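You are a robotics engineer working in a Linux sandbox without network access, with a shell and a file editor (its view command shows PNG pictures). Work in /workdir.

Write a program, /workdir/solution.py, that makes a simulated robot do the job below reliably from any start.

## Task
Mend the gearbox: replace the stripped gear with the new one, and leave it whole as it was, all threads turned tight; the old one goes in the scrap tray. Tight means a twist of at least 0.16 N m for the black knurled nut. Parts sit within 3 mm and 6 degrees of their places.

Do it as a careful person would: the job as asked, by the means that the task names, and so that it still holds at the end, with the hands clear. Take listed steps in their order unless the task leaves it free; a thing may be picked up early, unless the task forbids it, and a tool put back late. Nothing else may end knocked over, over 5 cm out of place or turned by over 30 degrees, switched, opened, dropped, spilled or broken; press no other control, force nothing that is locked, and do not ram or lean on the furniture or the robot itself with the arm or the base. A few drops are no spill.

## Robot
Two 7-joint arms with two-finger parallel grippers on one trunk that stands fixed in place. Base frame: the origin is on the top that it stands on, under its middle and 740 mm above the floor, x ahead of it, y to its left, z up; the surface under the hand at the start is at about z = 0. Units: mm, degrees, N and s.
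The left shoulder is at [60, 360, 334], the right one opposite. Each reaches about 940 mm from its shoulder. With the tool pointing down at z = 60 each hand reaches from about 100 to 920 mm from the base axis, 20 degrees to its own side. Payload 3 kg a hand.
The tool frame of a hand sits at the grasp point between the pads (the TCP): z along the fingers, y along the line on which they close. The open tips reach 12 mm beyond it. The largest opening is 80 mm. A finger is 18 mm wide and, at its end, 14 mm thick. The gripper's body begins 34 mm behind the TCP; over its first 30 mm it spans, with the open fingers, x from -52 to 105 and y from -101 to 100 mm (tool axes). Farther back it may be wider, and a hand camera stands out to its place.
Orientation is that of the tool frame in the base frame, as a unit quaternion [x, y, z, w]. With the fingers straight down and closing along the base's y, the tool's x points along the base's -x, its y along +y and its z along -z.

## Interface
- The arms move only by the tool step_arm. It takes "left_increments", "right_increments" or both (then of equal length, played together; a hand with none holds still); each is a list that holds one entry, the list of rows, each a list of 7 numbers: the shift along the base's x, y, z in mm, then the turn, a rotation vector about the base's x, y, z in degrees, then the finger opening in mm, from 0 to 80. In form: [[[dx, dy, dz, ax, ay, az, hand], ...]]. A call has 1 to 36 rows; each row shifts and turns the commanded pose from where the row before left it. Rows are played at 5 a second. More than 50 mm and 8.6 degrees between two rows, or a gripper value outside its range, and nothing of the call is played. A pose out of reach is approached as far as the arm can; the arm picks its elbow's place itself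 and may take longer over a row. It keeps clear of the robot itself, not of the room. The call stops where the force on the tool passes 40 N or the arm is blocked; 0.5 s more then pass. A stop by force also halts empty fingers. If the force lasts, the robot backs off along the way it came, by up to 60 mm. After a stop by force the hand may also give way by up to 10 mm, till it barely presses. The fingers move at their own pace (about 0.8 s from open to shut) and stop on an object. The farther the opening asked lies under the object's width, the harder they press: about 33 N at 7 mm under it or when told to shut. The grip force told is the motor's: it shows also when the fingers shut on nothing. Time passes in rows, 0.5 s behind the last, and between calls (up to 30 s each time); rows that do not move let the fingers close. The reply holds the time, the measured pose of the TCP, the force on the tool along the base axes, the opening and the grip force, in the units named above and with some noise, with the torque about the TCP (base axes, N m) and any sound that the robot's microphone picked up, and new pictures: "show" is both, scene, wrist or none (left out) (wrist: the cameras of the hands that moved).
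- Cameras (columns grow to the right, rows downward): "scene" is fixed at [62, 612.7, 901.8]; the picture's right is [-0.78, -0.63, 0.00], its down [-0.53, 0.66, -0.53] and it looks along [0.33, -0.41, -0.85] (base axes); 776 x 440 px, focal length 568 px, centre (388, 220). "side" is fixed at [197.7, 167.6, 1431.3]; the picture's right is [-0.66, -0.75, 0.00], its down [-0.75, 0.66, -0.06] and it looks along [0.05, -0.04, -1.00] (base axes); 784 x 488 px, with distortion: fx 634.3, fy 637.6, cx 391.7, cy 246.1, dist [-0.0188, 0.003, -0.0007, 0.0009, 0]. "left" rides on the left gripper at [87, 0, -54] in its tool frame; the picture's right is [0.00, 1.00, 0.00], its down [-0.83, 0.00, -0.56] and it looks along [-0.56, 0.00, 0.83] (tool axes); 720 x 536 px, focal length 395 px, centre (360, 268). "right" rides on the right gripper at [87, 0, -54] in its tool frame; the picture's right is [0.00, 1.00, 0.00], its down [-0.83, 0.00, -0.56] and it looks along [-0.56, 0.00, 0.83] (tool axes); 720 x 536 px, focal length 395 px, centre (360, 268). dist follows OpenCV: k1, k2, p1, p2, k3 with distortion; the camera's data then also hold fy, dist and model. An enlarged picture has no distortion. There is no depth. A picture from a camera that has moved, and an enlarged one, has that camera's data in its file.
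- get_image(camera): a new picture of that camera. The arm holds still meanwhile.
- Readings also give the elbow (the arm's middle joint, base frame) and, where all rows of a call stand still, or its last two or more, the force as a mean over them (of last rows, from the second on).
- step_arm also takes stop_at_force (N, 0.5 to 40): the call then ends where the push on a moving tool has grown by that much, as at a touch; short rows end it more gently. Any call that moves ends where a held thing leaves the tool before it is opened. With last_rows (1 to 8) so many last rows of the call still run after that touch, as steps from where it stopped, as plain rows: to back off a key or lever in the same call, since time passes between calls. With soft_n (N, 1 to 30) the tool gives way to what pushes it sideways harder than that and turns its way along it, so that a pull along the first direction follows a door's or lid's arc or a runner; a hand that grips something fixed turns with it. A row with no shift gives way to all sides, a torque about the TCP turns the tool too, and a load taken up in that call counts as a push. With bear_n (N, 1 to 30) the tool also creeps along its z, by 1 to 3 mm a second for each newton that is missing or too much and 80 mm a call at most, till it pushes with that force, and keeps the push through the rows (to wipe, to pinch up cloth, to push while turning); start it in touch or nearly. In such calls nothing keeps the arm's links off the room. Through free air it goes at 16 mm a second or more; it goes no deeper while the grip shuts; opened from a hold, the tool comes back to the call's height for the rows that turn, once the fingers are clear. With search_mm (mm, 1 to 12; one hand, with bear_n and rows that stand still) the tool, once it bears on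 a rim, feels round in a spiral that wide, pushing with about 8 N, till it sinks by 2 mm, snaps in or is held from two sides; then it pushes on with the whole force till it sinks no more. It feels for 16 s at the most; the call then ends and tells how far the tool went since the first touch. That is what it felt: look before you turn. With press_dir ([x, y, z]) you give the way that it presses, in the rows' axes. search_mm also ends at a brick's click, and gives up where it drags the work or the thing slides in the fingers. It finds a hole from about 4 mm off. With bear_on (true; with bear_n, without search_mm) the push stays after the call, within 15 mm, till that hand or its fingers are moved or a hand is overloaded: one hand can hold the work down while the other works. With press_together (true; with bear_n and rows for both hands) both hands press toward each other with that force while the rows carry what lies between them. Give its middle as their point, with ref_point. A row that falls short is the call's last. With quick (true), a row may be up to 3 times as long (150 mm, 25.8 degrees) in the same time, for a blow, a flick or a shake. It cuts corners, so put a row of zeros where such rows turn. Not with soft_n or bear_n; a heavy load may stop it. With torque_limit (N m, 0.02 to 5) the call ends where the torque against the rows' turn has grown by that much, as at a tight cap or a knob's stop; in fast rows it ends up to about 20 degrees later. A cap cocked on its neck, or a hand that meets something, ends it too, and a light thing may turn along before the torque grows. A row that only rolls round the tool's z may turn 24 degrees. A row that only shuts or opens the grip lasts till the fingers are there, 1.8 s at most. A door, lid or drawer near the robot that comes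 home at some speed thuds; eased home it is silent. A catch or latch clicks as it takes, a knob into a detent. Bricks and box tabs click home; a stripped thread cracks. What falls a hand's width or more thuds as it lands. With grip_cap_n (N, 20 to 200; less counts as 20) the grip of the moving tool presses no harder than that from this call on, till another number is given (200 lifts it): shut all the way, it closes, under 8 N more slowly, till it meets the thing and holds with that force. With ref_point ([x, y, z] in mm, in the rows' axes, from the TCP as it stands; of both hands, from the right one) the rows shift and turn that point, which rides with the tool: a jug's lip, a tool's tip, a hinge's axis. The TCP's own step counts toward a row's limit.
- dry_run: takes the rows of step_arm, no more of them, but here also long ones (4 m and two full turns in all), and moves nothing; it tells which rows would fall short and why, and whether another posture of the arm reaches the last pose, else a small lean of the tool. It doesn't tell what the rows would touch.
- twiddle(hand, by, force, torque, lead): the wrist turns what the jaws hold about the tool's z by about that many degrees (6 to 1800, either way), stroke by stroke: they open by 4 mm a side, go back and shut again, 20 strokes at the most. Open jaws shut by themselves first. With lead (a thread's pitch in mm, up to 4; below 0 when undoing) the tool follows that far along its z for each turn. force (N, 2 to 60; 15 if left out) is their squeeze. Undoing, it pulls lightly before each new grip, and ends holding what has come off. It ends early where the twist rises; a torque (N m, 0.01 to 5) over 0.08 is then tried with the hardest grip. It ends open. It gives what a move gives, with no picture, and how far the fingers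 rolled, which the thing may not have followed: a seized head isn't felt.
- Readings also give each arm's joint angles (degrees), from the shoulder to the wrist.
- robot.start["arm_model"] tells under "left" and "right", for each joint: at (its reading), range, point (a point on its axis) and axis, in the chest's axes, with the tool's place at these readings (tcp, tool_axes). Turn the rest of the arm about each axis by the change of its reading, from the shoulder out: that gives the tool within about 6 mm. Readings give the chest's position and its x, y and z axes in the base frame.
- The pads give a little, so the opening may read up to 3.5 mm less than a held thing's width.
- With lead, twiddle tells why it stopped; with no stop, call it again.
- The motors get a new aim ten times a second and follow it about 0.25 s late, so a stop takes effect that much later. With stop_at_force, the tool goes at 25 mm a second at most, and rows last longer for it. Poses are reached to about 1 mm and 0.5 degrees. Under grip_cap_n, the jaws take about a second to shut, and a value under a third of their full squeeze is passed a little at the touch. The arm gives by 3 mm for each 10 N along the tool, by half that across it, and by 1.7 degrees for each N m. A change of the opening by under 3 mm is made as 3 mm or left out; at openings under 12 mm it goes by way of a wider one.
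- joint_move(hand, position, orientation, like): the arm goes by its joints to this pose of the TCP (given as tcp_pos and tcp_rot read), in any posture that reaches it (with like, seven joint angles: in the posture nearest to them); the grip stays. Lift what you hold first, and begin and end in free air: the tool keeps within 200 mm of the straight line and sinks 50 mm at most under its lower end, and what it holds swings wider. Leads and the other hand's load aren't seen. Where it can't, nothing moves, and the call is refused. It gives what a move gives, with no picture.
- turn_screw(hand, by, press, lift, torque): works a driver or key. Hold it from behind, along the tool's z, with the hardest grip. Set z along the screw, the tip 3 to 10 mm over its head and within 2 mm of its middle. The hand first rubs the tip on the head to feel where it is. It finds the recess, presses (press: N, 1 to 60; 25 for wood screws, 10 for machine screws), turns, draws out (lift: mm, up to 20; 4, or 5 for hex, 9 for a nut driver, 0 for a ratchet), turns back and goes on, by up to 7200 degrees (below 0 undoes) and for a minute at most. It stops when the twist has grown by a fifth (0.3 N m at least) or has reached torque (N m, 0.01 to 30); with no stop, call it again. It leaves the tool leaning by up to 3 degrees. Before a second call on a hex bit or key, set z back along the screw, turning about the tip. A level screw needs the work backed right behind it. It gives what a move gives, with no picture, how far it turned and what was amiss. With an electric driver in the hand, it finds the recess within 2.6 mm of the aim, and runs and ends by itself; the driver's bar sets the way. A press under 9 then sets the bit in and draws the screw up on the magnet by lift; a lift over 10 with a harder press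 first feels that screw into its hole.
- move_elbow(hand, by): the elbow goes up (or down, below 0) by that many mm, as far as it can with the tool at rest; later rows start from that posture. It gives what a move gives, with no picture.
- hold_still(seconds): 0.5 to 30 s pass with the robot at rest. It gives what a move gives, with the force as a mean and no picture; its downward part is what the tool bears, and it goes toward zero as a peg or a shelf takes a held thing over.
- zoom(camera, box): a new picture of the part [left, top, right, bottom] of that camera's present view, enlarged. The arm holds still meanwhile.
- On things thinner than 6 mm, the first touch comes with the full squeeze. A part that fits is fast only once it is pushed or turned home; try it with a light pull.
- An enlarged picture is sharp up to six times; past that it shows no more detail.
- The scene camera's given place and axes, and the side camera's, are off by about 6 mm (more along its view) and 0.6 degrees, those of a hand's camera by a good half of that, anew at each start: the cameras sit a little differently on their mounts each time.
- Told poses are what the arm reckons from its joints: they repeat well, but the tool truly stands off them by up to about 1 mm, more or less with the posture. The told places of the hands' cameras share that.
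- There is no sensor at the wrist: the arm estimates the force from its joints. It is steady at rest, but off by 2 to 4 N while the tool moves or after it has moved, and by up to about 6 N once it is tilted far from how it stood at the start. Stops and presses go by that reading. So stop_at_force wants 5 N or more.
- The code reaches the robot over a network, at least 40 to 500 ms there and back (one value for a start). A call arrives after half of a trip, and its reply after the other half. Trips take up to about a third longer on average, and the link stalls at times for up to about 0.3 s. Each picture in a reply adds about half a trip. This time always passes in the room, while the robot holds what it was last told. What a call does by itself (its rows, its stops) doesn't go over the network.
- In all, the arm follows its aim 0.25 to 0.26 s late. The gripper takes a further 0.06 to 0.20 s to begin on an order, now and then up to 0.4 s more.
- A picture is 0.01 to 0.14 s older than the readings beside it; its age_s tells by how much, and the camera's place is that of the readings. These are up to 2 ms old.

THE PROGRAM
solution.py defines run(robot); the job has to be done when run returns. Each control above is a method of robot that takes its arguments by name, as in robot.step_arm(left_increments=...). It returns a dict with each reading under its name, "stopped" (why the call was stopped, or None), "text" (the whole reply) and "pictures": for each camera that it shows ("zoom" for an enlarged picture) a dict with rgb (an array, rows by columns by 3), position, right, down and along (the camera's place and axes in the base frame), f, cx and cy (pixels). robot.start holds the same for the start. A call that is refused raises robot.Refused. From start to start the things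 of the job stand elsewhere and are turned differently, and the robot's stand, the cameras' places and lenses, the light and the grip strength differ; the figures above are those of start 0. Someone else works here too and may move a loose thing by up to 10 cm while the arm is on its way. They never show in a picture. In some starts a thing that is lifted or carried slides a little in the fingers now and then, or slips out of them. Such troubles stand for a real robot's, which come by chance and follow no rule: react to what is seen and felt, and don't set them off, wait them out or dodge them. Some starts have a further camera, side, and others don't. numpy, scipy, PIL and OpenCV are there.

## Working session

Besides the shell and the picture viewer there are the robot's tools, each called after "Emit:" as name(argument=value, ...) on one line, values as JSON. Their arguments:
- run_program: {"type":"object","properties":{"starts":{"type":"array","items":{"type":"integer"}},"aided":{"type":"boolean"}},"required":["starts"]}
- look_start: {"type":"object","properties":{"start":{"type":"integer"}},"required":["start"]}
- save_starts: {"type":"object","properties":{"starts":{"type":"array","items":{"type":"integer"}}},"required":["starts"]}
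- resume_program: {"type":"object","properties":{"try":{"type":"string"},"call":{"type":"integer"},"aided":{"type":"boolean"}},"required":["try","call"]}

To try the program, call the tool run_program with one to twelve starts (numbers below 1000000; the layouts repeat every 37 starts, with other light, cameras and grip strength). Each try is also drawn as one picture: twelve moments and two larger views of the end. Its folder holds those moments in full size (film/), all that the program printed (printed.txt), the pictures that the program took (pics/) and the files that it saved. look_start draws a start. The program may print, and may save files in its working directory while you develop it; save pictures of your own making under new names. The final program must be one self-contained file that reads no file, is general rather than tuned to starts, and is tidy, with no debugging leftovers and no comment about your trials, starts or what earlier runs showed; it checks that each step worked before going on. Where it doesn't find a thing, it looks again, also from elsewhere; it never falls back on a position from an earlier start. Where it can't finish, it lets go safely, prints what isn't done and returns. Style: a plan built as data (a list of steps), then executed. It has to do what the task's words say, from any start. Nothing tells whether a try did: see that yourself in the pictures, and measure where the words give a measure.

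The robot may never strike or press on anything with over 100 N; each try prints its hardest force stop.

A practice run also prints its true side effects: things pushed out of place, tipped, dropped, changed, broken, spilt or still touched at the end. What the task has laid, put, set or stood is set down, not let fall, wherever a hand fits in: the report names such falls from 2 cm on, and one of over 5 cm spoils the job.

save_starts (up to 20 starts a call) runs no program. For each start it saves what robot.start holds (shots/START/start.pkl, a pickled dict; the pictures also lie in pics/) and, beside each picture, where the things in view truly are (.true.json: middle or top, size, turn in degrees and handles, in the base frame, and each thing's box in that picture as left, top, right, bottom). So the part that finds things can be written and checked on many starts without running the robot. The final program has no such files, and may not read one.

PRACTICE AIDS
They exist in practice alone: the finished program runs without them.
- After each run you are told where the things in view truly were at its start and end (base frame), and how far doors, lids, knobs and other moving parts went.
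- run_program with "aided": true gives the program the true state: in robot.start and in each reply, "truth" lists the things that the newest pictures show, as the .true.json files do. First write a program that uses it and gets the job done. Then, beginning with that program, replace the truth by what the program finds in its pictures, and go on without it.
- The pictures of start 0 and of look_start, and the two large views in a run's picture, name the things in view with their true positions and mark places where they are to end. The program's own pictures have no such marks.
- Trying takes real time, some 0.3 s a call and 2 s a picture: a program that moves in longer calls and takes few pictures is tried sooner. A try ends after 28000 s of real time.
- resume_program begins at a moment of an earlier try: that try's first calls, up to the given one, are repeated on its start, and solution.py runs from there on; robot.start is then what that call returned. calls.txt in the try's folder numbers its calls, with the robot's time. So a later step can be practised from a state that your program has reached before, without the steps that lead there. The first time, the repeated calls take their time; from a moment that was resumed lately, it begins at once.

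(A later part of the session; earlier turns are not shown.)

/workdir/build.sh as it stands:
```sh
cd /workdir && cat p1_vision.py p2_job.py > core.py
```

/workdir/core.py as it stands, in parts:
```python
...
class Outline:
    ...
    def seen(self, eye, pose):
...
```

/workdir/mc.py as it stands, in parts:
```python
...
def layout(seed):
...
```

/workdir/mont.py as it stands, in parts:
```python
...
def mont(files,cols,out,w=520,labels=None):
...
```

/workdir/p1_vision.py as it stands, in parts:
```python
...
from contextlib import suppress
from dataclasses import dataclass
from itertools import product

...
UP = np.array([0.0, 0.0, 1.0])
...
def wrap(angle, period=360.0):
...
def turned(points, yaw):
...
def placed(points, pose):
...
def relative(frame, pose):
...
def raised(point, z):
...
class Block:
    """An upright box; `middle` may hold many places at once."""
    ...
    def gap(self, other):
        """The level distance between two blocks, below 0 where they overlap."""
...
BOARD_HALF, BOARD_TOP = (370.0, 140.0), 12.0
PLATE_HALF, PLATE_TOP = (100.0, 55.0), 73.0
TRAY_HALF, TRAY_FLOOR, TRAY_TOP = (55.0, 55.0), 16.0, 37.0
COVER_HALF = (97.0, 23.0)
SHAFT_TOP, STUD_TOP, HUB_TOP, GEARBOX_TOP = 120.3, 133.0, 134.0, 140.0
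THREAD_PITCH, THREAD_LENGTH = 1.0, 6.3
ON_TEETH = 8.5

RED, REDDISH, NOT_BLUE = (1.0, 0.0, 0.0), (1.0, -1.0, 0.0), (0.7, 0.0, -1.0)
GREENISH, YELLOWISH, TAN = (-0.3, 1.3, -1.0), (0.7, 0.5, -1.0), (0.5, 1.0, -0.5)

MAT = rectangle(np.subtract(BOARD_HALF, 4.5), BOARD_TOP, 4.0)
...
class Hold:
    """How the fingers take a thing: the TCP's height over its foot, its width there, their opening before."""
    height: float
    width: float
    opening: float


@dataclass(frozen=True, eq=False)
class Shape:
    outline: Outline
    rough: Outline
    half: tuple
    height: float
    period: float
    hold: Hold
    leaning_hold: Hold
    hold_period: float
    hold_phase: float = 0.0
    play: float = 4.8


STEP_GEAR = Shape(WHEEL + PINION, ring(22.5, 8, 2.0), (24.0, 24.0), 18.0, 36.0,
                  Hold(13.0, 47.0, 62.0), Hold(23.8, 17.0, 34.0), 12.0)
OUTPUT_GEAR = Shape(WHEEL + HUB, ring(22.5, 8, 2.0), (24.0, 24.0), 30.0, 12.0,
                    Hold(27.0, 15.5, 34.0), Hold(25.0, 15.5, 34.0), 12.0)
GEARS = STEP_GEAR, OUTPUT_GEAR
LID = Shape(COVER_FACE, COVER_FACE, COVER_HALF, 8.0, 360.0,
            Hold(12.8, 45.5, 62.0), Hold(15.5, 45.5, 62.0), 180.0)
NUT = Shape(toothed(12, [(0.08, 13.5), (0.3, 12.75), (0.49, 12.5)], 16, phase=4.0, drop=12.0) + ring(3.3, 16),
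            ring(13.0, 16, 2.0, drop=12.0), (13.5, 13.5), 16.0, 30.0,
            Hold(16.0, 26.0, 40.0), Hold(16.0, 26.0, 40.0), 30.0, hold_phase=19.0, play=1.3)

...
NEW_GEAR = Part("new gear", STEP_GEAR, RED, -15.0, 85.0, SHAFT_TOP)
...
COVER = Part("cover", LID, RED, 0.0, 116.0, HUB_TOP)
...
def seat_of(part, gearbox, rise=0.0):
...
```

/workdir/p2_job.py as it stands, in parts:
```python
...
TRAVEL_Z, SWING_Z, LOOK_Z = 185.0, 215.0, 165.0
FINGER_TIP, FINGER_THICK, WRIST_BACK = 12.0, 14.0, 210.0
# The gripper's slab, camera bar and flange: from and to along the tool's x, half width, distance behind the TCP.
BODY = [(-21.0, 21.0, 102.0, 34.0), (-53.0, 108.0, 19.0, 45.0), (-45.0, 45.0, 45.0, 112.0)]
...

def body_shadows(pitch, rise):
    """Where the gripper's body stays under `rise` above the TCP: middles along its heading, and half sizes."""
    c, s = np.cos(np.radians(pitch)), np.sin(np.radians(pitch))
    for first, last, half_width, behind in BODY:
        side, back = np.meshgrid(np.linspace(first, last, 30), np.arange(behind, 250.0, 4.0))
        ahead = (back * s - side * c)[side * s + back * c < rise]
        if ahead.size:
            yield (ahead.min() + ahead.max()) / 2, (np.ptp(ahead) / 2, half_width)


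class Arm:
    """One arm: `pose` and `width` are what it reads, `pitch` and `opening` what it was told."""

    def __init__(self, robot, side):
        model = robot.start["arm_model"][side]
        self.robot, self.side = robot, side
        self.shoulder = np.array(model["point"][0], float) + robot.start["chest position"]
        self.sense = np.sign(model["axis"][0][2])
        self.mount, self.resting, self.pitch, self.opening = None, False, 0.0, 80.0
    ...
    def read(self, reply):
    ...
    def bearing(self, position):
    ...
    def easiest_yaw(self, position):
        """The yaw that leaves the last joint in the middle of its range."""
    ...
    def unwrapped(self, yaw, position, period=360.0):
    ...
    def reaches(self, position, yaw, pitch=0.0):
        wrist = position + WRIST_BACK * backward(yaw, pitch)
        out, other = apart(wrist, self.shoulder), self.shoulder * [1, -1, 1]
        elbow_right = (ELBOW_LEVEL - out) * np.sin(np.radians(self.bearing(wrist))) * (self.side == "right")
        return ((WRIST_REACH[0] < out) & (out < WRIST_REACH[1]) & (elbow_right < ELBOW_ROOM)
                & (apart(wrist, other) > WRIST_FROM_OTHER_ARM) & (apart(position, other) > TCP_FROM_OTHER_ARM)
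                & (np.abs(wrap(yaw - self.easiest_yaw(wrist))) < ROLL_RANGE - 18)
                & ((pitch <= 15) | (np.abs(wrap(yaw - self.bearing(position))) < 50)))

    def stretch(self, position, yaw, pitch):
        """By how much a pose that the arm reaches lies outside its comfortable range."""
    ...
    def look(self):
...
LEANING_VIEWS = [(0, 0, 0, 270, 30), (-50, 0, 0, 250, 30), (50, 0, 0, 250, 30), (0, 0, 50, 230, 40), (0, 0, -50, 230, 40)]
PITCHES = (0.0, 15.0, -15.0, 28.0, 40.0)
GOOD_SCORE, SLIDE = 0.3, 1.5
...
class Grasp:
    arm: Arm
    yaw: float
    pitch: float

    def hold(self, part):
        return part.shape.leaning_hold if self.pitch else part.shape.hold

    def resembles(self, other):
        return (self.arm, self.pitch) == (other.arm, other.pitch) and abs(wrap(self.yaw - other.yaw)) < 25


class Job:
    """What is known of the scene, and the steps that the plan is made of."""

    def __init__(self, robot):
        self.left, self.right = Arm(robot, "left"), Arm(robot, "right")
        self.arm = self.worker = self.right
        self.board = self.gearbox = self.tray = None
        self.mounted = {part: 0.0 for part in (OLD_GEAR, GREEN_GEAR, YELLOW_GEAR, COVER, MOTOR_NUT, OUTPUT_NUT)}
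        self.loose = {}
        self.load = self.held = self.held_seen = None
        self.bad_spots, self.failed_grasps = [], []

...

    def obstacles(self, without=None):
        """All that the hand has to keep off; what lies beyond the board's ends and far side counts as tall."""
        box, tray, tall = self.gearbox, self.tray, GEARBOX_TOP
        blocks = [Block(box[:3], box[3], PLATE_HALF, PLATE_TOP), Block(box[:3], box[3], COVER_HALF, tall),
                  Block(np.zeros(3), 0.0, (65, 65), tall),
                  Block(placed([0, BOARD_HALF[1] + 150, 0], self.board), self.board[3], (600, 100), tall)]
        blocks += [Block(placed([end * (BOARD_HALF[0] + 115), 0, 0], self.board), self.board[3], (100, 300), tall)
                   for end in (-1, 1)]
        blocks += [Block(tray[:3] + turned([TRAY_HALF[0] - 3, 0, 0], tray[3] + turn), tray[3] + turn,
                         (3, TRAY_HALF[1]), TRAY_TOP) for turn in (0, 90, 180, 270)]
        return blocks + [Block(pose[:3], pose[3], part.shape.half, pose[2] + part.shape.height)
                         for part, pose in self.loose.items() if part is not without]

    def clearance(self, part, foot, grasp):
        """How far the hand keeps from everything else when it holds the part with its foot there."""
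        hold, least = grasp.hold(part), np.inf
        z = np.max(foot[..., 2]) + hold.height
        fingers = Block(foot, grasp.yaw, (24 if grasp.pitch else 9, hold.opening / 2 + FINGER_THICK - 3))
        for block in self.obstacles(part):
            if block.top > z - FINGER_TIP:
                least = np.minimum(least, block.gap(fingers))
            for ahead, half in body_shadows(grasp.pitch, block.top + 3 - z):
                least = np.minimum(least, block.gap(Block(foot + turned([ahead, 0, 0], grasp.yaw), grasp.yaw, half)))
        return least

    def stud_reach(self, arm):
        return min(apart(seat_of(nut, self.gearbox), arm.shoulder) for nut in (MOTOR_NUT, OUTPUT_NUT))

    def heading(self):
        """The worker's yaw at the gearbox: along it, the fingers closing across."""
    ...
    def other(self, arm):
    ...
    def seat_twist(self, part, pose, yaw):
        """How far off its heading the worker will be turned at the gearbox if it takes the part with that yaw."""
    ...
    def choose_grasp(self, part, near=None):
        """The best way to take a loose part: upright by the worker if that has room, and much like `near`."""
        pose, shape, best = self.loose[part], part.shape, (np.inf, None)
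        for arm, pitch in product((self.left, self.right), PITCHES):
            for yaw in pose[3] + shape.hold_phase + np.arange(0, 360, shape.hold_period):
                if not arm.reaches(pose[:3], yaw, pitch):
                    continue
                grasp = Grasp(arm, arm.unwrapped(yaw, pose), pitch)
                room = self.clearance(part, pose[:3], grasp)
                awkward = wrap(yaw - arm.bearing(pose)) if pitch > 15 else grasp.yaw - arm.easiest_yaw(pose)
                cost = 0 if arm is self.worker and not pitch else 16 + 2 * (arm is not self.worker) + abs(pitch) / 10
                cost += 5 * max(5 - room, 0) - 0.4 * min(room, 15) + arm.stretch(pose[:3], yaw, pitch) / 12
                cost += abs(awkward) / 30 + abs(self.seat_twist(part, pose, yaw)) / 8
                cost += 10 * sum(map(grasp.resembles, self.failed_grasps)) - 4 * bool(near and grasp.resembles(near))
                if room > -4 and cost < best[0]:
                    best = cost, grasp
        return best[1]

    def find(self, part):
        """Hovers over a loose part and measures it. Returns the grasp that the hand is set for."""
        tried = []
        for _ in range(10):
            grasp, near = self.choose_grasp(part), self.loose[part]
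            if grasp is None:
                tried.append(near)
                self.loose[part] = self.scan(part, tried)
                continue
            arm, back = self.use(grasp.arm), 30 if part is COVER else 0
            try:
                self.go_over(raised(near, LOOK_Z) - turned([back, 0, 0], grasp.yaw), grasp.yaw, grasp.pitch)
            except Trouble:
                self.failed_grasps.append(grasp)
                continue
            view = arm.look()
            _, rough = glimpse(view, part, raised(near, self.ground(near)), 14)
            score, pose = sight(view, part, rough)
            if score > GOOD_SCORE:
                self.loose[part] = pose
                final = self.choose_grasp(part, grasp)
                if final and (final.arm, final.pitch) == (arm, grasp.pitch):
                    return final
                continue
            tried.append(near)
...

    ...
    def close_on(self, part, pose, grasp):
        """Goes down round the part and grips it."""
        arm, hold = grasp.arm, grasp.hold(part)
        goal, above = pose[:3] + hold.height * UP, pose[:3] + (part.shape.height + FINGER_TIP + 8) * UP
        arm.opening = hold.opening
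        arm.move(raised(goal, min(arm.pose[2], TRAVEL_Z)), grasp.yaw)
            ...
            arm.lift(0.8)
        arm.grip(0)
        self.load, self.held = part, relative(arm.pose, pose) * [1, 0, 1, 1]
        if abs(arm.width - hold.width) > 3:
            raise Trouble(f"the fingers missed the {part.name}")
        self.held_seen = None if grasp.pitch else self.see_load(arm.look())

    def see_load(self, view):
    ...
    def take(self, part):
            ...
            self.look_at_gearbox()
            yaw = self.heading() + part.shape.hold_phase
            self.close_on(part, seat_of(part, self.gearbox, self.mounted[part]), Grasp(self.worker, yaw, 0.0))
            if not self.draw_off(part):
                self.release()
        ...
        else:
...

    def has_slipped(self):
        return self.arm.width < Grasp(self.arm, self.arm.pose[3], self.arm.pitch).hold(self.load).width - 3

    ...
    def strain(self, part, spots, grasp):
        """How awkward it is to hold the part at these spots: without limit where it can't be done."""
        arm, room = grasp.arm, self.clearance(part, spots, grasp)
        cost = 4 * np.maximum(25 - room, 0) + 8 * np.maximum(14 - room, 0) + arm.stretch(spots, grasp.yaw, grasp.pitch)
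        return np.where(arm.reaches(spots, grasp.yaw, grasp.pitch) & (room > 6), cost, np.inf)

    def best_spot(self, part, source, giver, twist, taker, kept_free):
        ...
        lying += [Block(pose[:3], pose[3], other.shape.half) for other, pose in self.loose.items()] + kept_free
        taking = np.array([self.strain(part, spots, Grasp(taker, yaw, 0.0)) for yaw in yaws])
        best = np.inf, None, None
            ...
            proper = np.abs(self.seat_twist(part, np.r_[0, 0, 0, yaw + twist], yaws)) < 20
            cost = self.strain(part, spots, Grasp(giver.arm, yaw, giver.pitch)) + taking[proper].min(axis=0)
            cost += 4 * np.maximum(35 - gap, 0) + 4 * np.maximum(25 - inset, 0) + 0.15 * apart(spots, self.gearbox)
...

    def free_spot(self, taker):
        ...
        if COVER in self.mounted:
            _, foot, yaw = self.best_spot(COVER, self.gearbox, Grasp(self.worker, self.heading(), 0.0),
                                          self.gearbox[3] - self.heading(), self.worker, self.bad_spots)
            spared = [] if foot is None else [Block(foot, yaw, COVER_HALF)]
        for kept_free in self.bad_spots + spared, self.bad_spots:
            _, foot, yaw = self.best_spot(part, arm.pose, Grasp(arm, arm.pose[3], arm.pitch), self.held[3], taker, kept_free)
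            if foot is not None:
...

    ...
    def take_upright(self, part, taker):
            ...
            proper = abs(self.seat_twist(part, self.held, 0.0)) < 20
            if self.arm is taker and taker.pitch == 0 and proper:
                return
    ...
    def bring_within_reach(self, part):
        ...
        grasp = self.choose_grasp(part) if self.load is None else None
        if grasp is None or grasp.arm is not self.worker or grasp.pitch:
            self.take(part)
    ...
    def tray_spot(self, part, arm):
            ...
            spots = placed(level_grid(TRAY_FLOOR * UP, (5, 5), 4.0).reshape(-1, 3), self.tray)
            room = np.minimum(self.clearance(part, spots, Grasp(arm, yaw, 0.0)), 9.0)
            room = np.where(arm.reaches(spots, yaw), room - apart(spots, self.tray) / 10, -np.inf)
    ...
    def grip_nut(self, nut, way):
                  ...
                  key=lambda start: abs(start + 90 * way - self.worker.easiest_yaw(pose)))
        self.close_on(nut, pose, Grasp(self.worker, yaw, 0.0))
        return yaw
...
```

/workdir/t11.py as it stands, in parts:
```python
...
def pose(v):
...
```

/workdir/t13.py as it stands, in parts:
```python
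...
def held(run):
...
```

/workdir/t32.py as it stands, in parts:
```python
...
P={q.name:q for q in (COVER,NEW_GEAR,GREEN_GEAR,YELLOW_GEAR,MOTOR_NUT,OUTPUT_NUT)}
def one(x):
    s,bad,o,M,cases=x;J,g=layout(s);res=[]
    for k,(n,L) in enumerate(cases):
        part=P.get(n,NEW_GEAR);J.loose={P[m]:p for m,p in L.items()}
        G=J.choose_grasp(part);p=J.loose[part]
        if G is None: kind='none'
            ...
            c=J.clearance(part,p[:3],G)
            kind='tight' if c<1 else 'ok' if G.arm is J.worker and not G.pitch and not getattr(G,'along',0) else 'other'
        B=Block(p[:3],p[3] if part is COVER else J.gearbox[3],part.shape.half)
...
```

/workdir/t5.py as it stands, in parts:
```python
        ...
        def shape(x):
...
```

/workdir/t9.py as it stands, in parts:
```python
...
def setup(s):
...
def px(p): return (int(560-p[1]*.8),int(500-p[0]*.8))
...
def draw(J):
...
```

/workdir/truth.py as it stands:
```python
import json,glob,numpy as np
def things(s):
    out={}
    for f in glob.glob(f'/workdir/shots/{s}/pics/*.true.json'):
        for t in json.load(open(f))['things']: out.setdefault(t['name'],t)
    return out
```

```bash
cd /workdir; cp p1_vision.py p1_v028.bak; cp p2_job.py p2_v028.bak; cp v/t32.pkl v/t32_base.pkl; python3 - <<'EOF'
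import re
def sub(s,a,b,n=1):
    assert s.count(a)==n,(s.count(a),a)
    return s.replace(a,b)
v=open('p1_vision.py').read()
v=sub(v,'''    """How the fingers take a thing: the TCP's height over its foot, its width there, their opening before."""
    height: float
    width: float
    opening: float
''','''    """How the fingers take a thing: the TCP's height over its foot, its width there, their opening before,
    and how far its middle lies ahead of them."""
    height: float
    width: float
    opening: float
    ahead: float = 0.0
''')
v=sub(v,'''class Shape:
    outline: Outline''','''class Shape:
    """`hold` is the one to fit a part with; the makeshifts serve to fetch it from an awkward place."""
    outline: Outline''')
v=sub(v,"    leaning_hold: Hold\n","    makeshifts: list\n")
v=sub(v,"Hold(13.0, 47.0, 62.0), Hold(23.8, 17.0, 34.0), 12.0)","Hold(13.0, 47.0, 62.0), [Hold(20.8, 17.0, 34.0)], 12.0)")
v=sub(v,"Hold(27.0, 15.5, 34.0), Hold(25.0, 15.5, 34.0), 12.0)","Hold(27.0, 15.5, 34.0), [Hold(23.0, 15.5, 34.0), Hold(31.0, 15.5, 34.0)], 12.0)")
v=sub(v,"Hold(12.8, 45.5, 62.0), Hold(15.5, 45.5, 62.0), 180.0)","Hold(12.8, 45.5, 62.0), [Hold(12.8, 45.5, 62.0, ahead) for ahead in (0, 30, -30, 55, -55, 80, -80)], 180.0)")
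v=sub(v,"Hold(16.0, 26.0, 40.0), Hold(16.0, 26.0, 40.0), 30.0,","Hold(16.0, 26.0, 40.0), [Hold(14.0, 26.0, 40.0), Hold(19.5, 26.0, 40.0)], 30.0,")
open('p1_vision.py','w').write(v)
s=open('p2_job.py').read()
s=sub(s,"FINGER_TIP, FINGER_THICK, WRIST_BACK = 12.0, 14.0, 210.0","FINGER_TIP, FINGER_HALF, FINGER_THICK, WRIST_BACK = 12.0, 9.0, 14.0, 210.0")
s=sub(s,'''    pitch: float

    def hold(self, part):
        return part.shape.leaning_hold if self.pitch else part.shape.hold

    def resembles(self, other):
        return (self.arm, self.pitch) == (other.arm, other.pitch) and abs(wrap(self.yaw - other.yaw)) < 25
''','''    pitch: float
    hold: Hold

    def tcp(self, foot):
        """Where the TCP is when the part's foot is there; leaning fingers end as high as upright ones."""
        lean = np.radians(abs(self.pitch))
        rise = FINGER_TIP * (np.cos(lean) - 1) + FINGER_HALF * np.sin(lean)
        return foot + turned([-self.hold.ahead, 0, self.hold.height + rise], self.yaw)

    def resembles(self, other):
        alike = (self.arm, self.pitch, self.hold) == (other.arm, other.pitch, other.hold)
        return alike and abs(wrap(self.yaw - other.yaw)) < 25
''')
s=sub(s,"        self.load = self.held = self.held_seen = None\n","        self.load = self.grasp = self.held = self.held_seen = None\n")
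s=sub(s,'''        hold, least = grasp.hold(part), np.inf
        z = np.max(foot[..., 2]) + hold.height
        fingers = Block(foot, grasp.yaw, (24 if grasp.pitch else 9, hold.opening / 2 + FINGER_THICK - 3))
''','''        tcp, least = grasp.tcp(foot), np.inf
        z = np.max(tcp[..., 2])
        fingers = Block(tcp, grasp.yaw, (24 if grasp.pitch else FINGER_HALF, grasp.hold.opening / 2 + FINGER_THICK - 3))
''')
s=sub(s,"block.gap(Block(foot + turned([ahead, 0, 0], grasp.yaw), grasp.yaw, half))","block.gap(Block(tcp + turned([ahead, 0, 0], grasp.yaw), grasp.yaw, half))")
a=s.index("        pose, shape, best = self.loose[part], part.shape, (np.inf, None)");b=s.index("    def find(self, part):")
s=s[:a]+'''        pose, shape, best = self.loose[part], part.shape, (np.inf, None)
        ways = [(0.0, shape.hold)] + list(product(PITCHES, shape.makeshifts))
        yaws = pose[3] + shape.hold_phase + np.arange(0, 360, shape.hold_period)
        for arm, (pitch, hold), yaw in product((self.worker, self.other(self.worker)), ways, yaws):
            grasp = Grasp(arm, arm.unwrapped(yaw, pose), pitch, hold)
            tcp = grasp.tcp(pose[:3])
            cost = 16 * (arm is not self.worker or hold is not shape.hold) + 2 * (arm is not self.worker)
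            cost += (abs(pitch) + abs(hold.ahead)) / 10 + abs(self.seat_twist(part, pose, yaw)) / 8
            cost += abs(wrap(yaw - arm.bearing(pose)) if pitch > 15 else grasp.yaw - arm.easiest_yaw(pose)) / 30
            cost += 10 * sum(map(grasp.resembles, self.failed_grasps)) - 4 * bool(near and grasp.resembles(near))
            if cost < best[0] and arm.reaches(tcp, yaw, pitch):
                room = self.clearance(part, pose[:3], grasp)
                cost += 5 * max(5 - room, 0) + 0.4 * max(15 - room, 0) + arm.stretch(tcp, yaw, pitch) / 12
                if room > -4 and cost < best[0]:
                    best = cost, grasp
        return best[1]

'''+s[b:]
s=sub(s,'''        arm, hold = grasp.arm, grasp.hold(part)
        goal, above = pose[:3] + hold.height * UP, pose[:3] + (part.shape.height + FINGER_TIP + 8) * UP
''','''        arm, hold, goal = grasp.arm, grasp.hold, grasp.tcp(pose[:3])
        above = raised(goal, pose[2] + part.shape.height + FINGER_TIP + 8)
''')
s=sub(s,"        self.load, self.held = part, relative(arm.pose, pose) * [1, 0, 1, 1]\n","        self.load, self.grasp, self.held = part, grasp, relative(arm.pose, pose) * [1, 0, 1, 1]\n")
s=sub(s,"        self.held_seen = None if grasp.pitch else self.see_load(arm.look())","        self.held_seen = self.see_load(arm.look()) if hold is part.shape.hold else None")
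s=sub(s,'''            yaw = self.heading() + part.shape.hold_phase
            self.close_on(part, seat_of(part, self.gearbox, self.mounted[part]), Grasp(self.worker, yaw, 0.0))
''','''            grasp = Grasp(self.worker, self.heading() + part.shape.hold_phase, 0.0, part.shape.hold)
            self.close_on(part, seat_of(part, self.gearbox, self.mounted[part]), grasp)
''')
s=sub(s,"        return self.arm.width < Grasp(self.arm, self.arm.pose[3], self.arm.pitch).hold(self.load).width - 3","        return self.arm.width < self.grasp.hold.width - 3")
s=sub(s,'''        arm, room = grasp.arm, self.clearance(part, spots, grasp)
        cost = 4 * np.maximum(25 - room, 0) + 8 * np.maximum(14 - room, 0) + arm.stretch(spots, grasp.yaw, grasp.pitch)
        return np.where(arm.reaches(spots, grasp.yaw, grasp.pitch) & (room > 6), cost, np.inf)
''','''        pose, room = (grasp.tcp(spots), grasp.yaw, grasp.pitch), self.clearance(part, spots, grasp)
        cost = 4 * np.maximum(25 - room, 0) + 8 * np.maximum(14 - room, 0) + grasp.arm.stretch(*pose)
        return np.where(grasp.arm.reaches(*pose) & (room > 6), cost, np.inf)
''')
s=sub(s,"Grasp(taker, yaw, 0.0)) for yaw in yaws])","Grasp(taker, yaw, 0.0, shape.hold)) for yaw in yaws])")
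s=sub(s,"Grasp(giver.arm, yaw, giver.pitch))","replace(giver, yaw=yaw))")
s=sub(s,"Grasp(self.worker, self.heading(), 0.0),\n","Grasp(self.worker, self.heading(), 0.0, LID.hold),\n")
s=sub(s,"Grasp(arm, arm.pose[3], arm.pitch), self.held[3]","replace(self.grasp, yaw=arm.pose[3]), self.held[3]")
s=sub(s,"            if self.arm is taker and taker.pitch == 0 and proper:","            if self.arm is taker and self.grasp.hold is part.shape.hold and proper:")
s=sub(s,"grasp.arm is not self.worker or grasp.pitch:","grasp.arm is not self.worker or grasp.hold is not part.shape.hold:")
s=sub(s,"Grasp(arm, yaw, 0.0)), 9.0)","Grasp(arm, yaw, 0.0, part.shape.hold)), 9.0)")
s=sub(s,"self.close_on(nut, pose, Grasp(self.worker, yaw, 0.0))","self.close_on(nut, pose, Grasp(self.worker, yaw, 0.0, NUT.hold))")
s=sub(s,"np.abs(wrap(yaw - self.bearing(position))) < 50","np.abs(wrap(yaw - self.bearing(position))) < 125")
open('p2_job.py','w').write(s)
v=open('p1_vision.py').read();v=sub(v,"from dataclasses import dataclass","from dataclasses import dataclass, replace");open('p1_vision.py','w').write(v)
t=open('t32.py').read()
t=sub(t,"        part=P.get(n,NEW_GEAR)","        if (s,k) not in HARD: continue\n        part=P.get(n,NEW_GEAR)")
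t=sub(t,"def one(x):","HARD={r[:2] for r in pickle.load(open('v/t32_base.pkl','rb')) if r[3] in('none','tight')}\ndef one(x):")
t=sub(t,"not G.pitch and not getattr(G,'along',0)","G.hold is part.shape.hold")
t=sub(t,"getattr(G,'along',0)","(G.hold.height,G.hold.ahead)")
open('t32.py','w').write(t)
EOF
sh build.sh; OMP_NUM_THREADS=1 python3 t32.py
```

```text
cover {'none': 7, 'other': 93, 'tight': 4}
first {'none': 12, 'other': 2}
green {'none': 35, 'other': 26, 'tight': 38}
new g {'none': 27, 'other': 17, 'tight': 19}
nut a {'none': 73, 'other': 46, 'tight': 66}
yello {'none': 11, 'other': 12, 'tight': 23}
69 s
```

```bash
cd /workdir; cat > t34.py <<'EOF'
import pickle,sys,cv2,collections
from mc import *
from t9 import px,box
from t32 import P
out={x[0]:x for x in pickle.load(open('v/mc.pkl','rb'))}
R=[r for r in pickle.load(open('v/t32.pkl','rb')) if r[3]=='none']
ims=[];lab=[];C=collections.Counter()
for r in R:
    s,k=r[:2];J,g=layout(s);n,L=out[s][4][k];part=P.get(n,NEW_GEAR);J.loose={P[m]:p for m,p in L.items()};p=J.loose[part]
    q=relative(J.gearbox,p);side=np.abs(q[0])-100<np.abs(q[1])-55
    C[r[2]=='cover',('near' if p[0]<J.gearbox[0] else 'far') if side else 'end', r[5]<40]+=1
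    im=draw(J);cv2.circle(im,px(p),6,(0,0,255),-1);ims.append(im[80:440,200:920]);lab.append('%d %s gap%d'%(s,r[2],r[5]))
print(C)
i=np.random.default_rng(int(sys.argv[1])).permutation(len(ims))[:20]
mont([ims[j] for j in i],4,'v/m.png',480,[lab[j] for j in i])
EOF
python3 t34.py 0
```

```text
Counter({(False, 'end', True): 57, (False, 'end', False): 41, (False, 'near', True): 25, (False, 'near', False): 13, (False, 'far', True): 12, (False, 'far', False): 10, (True, 'end', False): 5, (True, 'end', True): 2})
```

View /workdir/v/m.png

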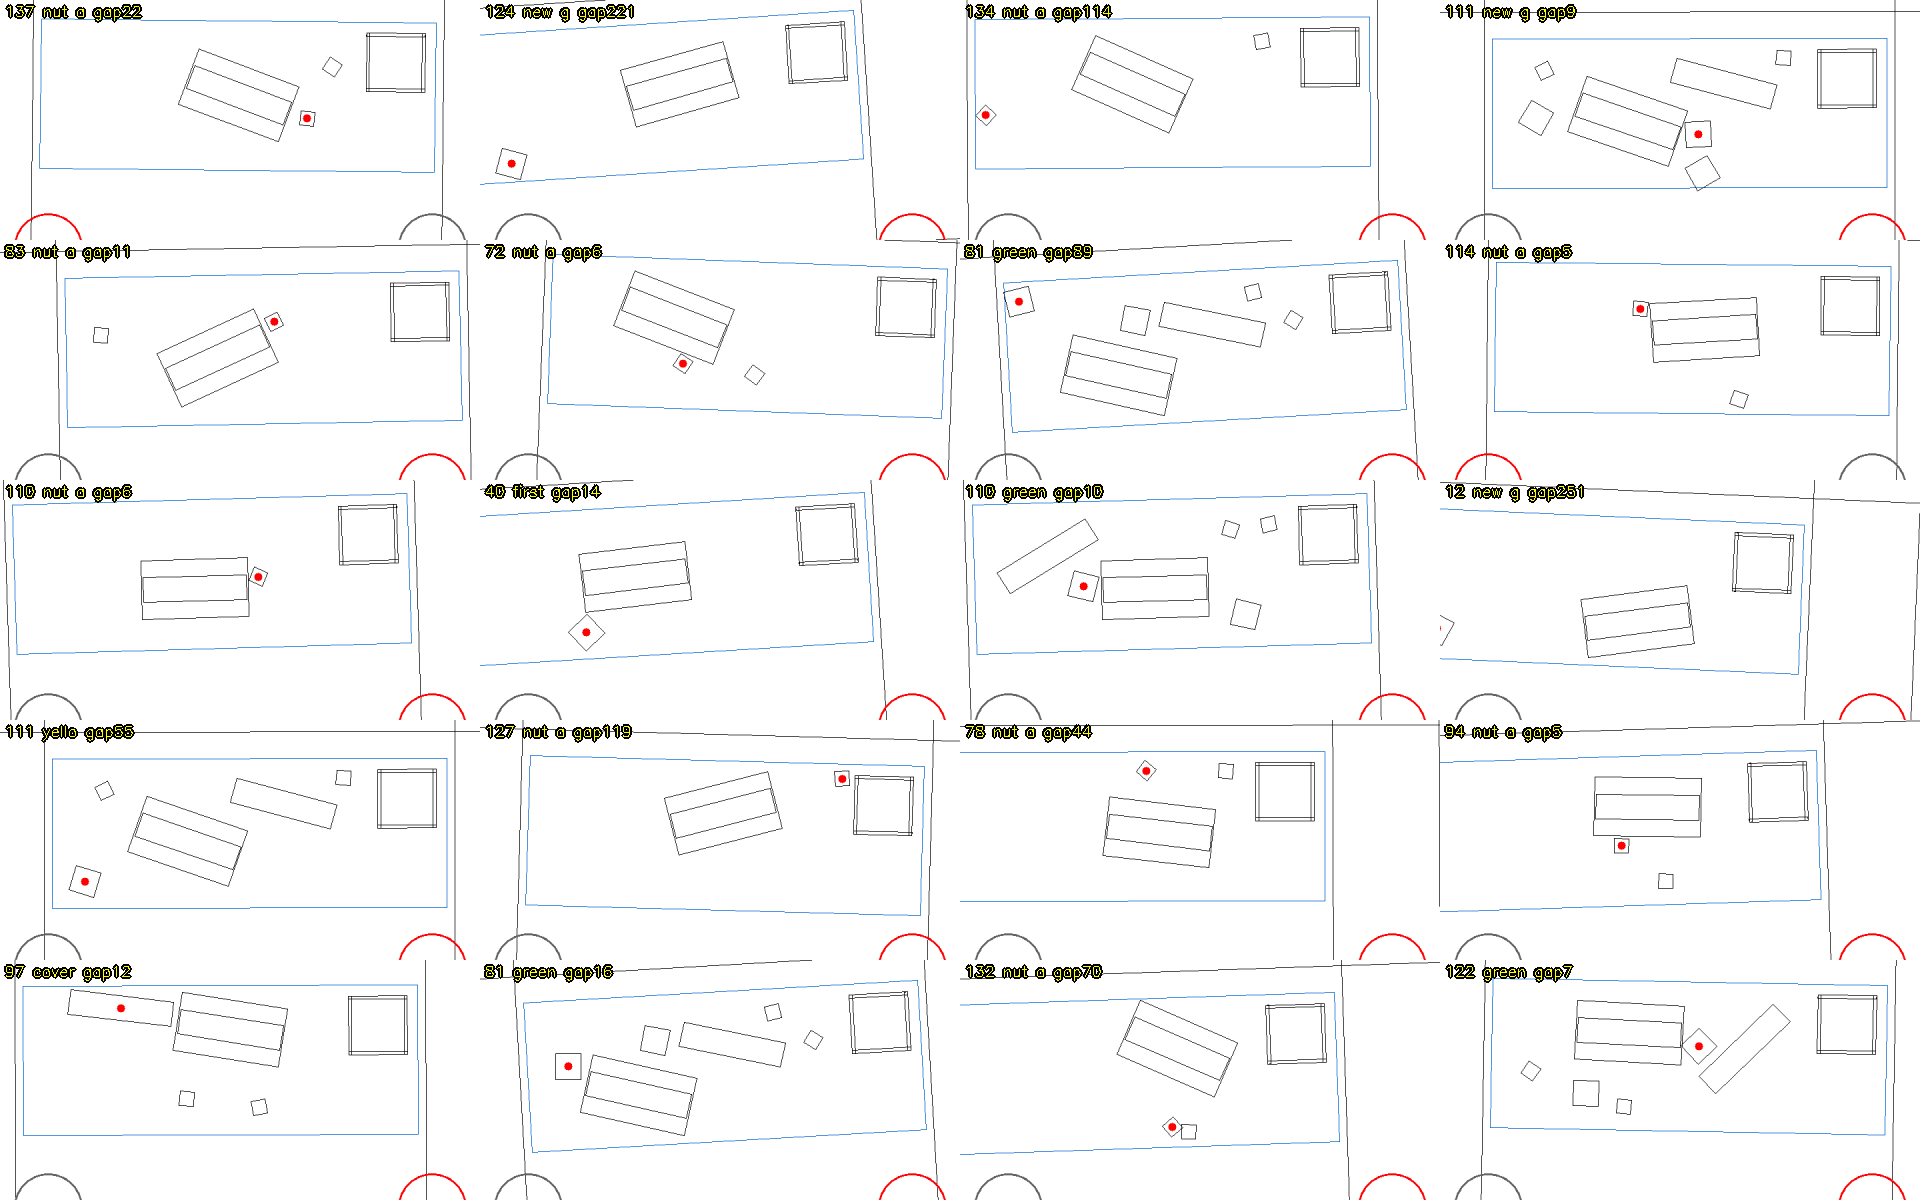

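```bash
cd /workdir; cat truth.py; cat > t35.py <<'EOF'
import json,glob,collections
from core import *
from t9 import setup
D=collections.defaultdict(list)
for s in range(37):
    J=setup(s);seen={}
    for f in glob.glob(f'shots/{s}/pics/*.true.json')+glob.glob(f'shots/{s}/*.true.json'):
        j=json.load(open(f));j=j if isinstance(j,list) else j.get('things',j)
        for t in j: seen[(t['name'],tuple(np.round(t.get('centre') or t.get('top') or t.get('middle'))))]=t
    for (n,c),t in seen.items():
        D[n].append(np.r_[relative(J.board,np.r_[c,t.get('yaw',0)]),t.get('size',[0,0,0]),'top' in t])
np.set_printoptions(precision=0,suppress=True,linewidth=200)
for n,v in D.items():
    v=np.array(v);print(n,len(v),v.min(0),v.max(0))
EOF
python3 t35.py
```

```text
import json,glob,numpy as np
def things(s):
    out={}
    for f in glob.glob(f'/workdir/shots/{s}/pics/*.true.json'):
        for t in json.load(open(f))['things']: out.setdefault(t['name'],t)
    return out
gearbox frame 37 [-168.  -55.   72.  -48.  200.  110.  121.    0.] [104.  64.  72.  39. 200. 110. 121.   0.]
blue gear 37 [-213.  -51.   85.  -48.   48.   47.   18.    0.] [70. 62. 85. 39. 48. 47. 18.  0.]
new gear 37 [-288. -124.   21.  -85.   47.   48.   18.    0.] [ 36. -46.  21. 258.  47.  48.  18.   0.]
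green gear 37 [-153.  -56.  103.  -48.   47.   48.   18.    0.] [118.  65. 103.  39.  47.  48.  18.   0.]
yellow output gear 37 [-123.  -60.  119.  -48.   47.   48.   30.    0.] [147.  66. 119.  39.  47.  48.  30.   0.]
clear gear cover 37 [-168.  -55.  120.  -48.  194.   46.    8.    0.] [104.  64. 120.  39. 194.  46.   8.   0.]
black knurled nut 74 [-251.  -65.  132.  -48.   27.   27.   16.    0.] [183.  69. 132.  39.  27.  27.  16.   0.]
stripped gear 37 [-183.  -54.   94.  -48.   47.   48.   18.    0.] [91. 63. 94. 39. 47. 48. 18.  0.]
scrap 37 [295.  65.  16.   0. 104. 104.   1.] [295.  65.  16.   0. 104. 104.   1.]
gearbox repair leaflet 37 [-75. 257. 133.  -5. 420. 193. 265.   0.] [121. 295. 133.   6. 420. 193. 265.   0.]
scrap tray 35 [295.  65.  25.   0. 110. 110.  25.   0.] [295.  65.  25.   0. 110. 110.  25.   0.]
gearbox repair kit board 19 [ -1.  -2.   6.   0. 740. 280.  12.   0.] [  1.   2.   6.   0. 740. 280.  12.   0.]
teal t-shirt 13 [-519.  -34.   45.   87.    0.    0.    0.    0.] [-479.   34.   45.   93.    0.    0.    0.    0.]
yellow cloth 9 [455. -42.  20.  89.   0.   0.   0.   0.] [510.  19.  20.  94.   0.   0.   0.   0.]
```

View /workdir/runs/027_start88/film.png

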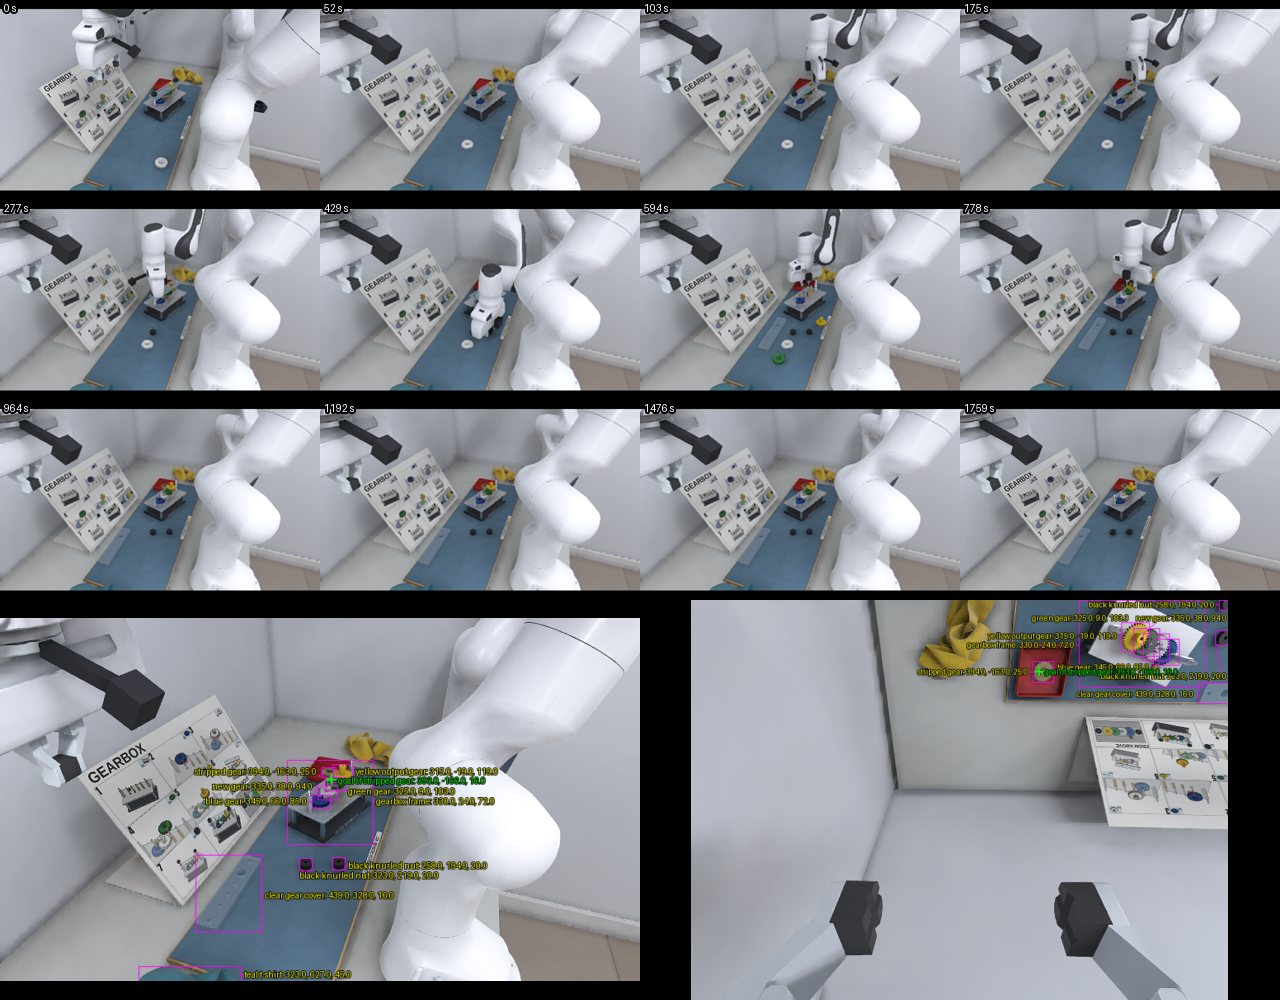

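```bash
cd /workdir; cat > ed.py <<'EOF'
class F:
    def __init__(s,p): s.p=p;s.t=open(p).read()
    def sub(s,a,b,n=1):
        assert s.t.count(a)==n,(s.t.count(a),a)
        s.t=s.t.replace(a,b)
    def between(s,a,b,new):
        i=s.t.index(a);j=s.t.index(b,i);s.t=s.t[:i]+new+s.t[j:]
    def save(s): open(s.p,'w').write(s.t)
EOF
python3 - <<'EOF'
from ed import F
s=F('p2_job.py');v=F('p1_vision.py')
v.sub("COVER_HALF = (97.0, 23.0)\n","COVER_HALF, WORKS_HALF = (97.0, 23.0), (90.0, 24.0)\n")
s.between("def body_shadows(pitch, rise):","class Arm:",'''@lru_cache
def hand_shadows(pitch, opening, rise):
    """Where the hand stays under `rise` above the TCP: middles along its heading, and half sizes."""
    c, s, shadows = np.cos(np.radians(pitch)), np.sin(np.radians(pitch)), []
    for first, last, half_width, behind in BODY + [(-FINGER_HALF, FINGER_HALF, opening / 2 + FINGER_THICK, -FINGER_TIP)]:
        side, back = np.meshgrid(np.linspace(first, last, 60), np.arange(behind, 250.0, 2.0))
        ahead = (back * s - side * c)[side * s + back * c < rise]
        if ahead.size:
            shadows.append(((ahead.min() + ahead.max()) / 2, (np.ptp(ahead) / 2, half_width)))
    return shadows


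''')
s.sub("12.0, 9.0, 14.0, 210.0","12.0, 9.0, 11.0, 210.0")
s.between("    def obstacles(self, without=None):","    def stud_reach",'''    def obstacles(self, without=None):
        """All that the hand has to keep off, with the leaflet that leans behind the board and the cloths beside it."""
        box, tray, board = self.gearbox, self.tray, self.board
        blocks = [Block(box[:3], box[3], PLATE_HALF, PLATE_TOP),
                  Block(box[:3], box[3], COVER_HALF if COVER in self.mounted else WORKS_HALF, GEARBOX_TOP), MAST]
        blocks += [Block(placed([0, BOARD_HALF[1] + 100 + gap, 0], board), board[3], (600, 100), top)
                   for gap, top in LEAFLET_STEPS]
        blocks += [Block(placed([end * (BOARD_HALF[0] + 115), 0, 0], board), board[3], (100, 300), CLOTH_TOP)
                   for end in (-1, 1)]
        blocks += [Block(tray[:3] + turned([TRAY_HALF[0] - 3, 0, 0], tray[3] + turn), tray[3] + turn,
                         (3, TRAY_HALF[1]), TRAY_TOP) for turn in (0, 90, 180, 270)]
        return blocks + [Block(pose[:3], pose[3], part.shape.half, pose[2] + part.shape.height)
                         for part, pose in self.loose.items() if part is not without]

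    def clearance(self, part, foot, grasp):
        """How far the hand keeps from everything else when it holds the part with its foot there."""
        tcp, least = grasp.tcp(foot), np.inf
        for block in self.obstacles(part):
            for ahead, half in hand_shadows(grasp.pitch, grasp.hold.opening, block.top + 3 - np.max(tcp[..., 2])):
                least = np.minimum(least, block.gap(Block(tcp + turned([ahead, 0, 0], grasp.yaw), grasp.yaw, half)))
        return least

''')
v.sub("ON_TEETH = 8.5\n","""ON_TEETH = 8.5
MAST, CLOTH_TOP = Block(np.zeros(3), 0.0, (65, 65), GEARBOX_TOP), 50.0
# The leaflet's slope as steps: gap to the board's far edge, and top.
LEAFLET_STEPS = [(20.0, 50.0), (45.0, 80.0), (60.0, 115.0), (77.0, 180.0)]
""")
v.sub("from itertools import product","from functools import lru_cache\nfrom itertools import product")
s.sub("PITCHES = (0.0, 15.0, -15.0, 28.0, 40.0)","PITCHES = (0.0, 15.0, -15.0, -25.0, 28.0, 40.0, 50.0)")
s.save();v.save()
t=F('t32.py');t.sub("        G=J.choose_grasp(part);p","        if n!='first' and COVER in J.loose: J.mounted.pop(COVER,0)\n        else: J.mounted[COVER]=0\n        G=J.choose_grasp(part);p");t.save()
EOF
sh build.sh; OMP_NUM_THREADS=1 python3 t32.py; python3 t34.py 1
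```

```text
cover {'none': 10, 'ok': 2, 'other': 88, 'tight': 4}
first {'none': 10, 'other': 3, 'tight': 1}
green {'none': 9, 'ok': 6, 'other': 67, 'tight': 17}
new g {'none': 7, 'ok': 1, 'other': 50, 'tight': 5}
nut a {'none': 36, 'ok': 11, 'other': 100, 'tight': 38}
yello {'none': 3, 'ok': 5, 'other': 33, 'tight': 5}
55 s
Counter({(False, 'end', True): 29, (False, 'far', True): 11, (False, 'end', False): 10, (True, 'end', False): 6, (False, 'near', True): 6, (False, 'far', False): 6, (False, 'near', False): 3, (True, 'end', True): 3, (True, 'far', False): 1})
```

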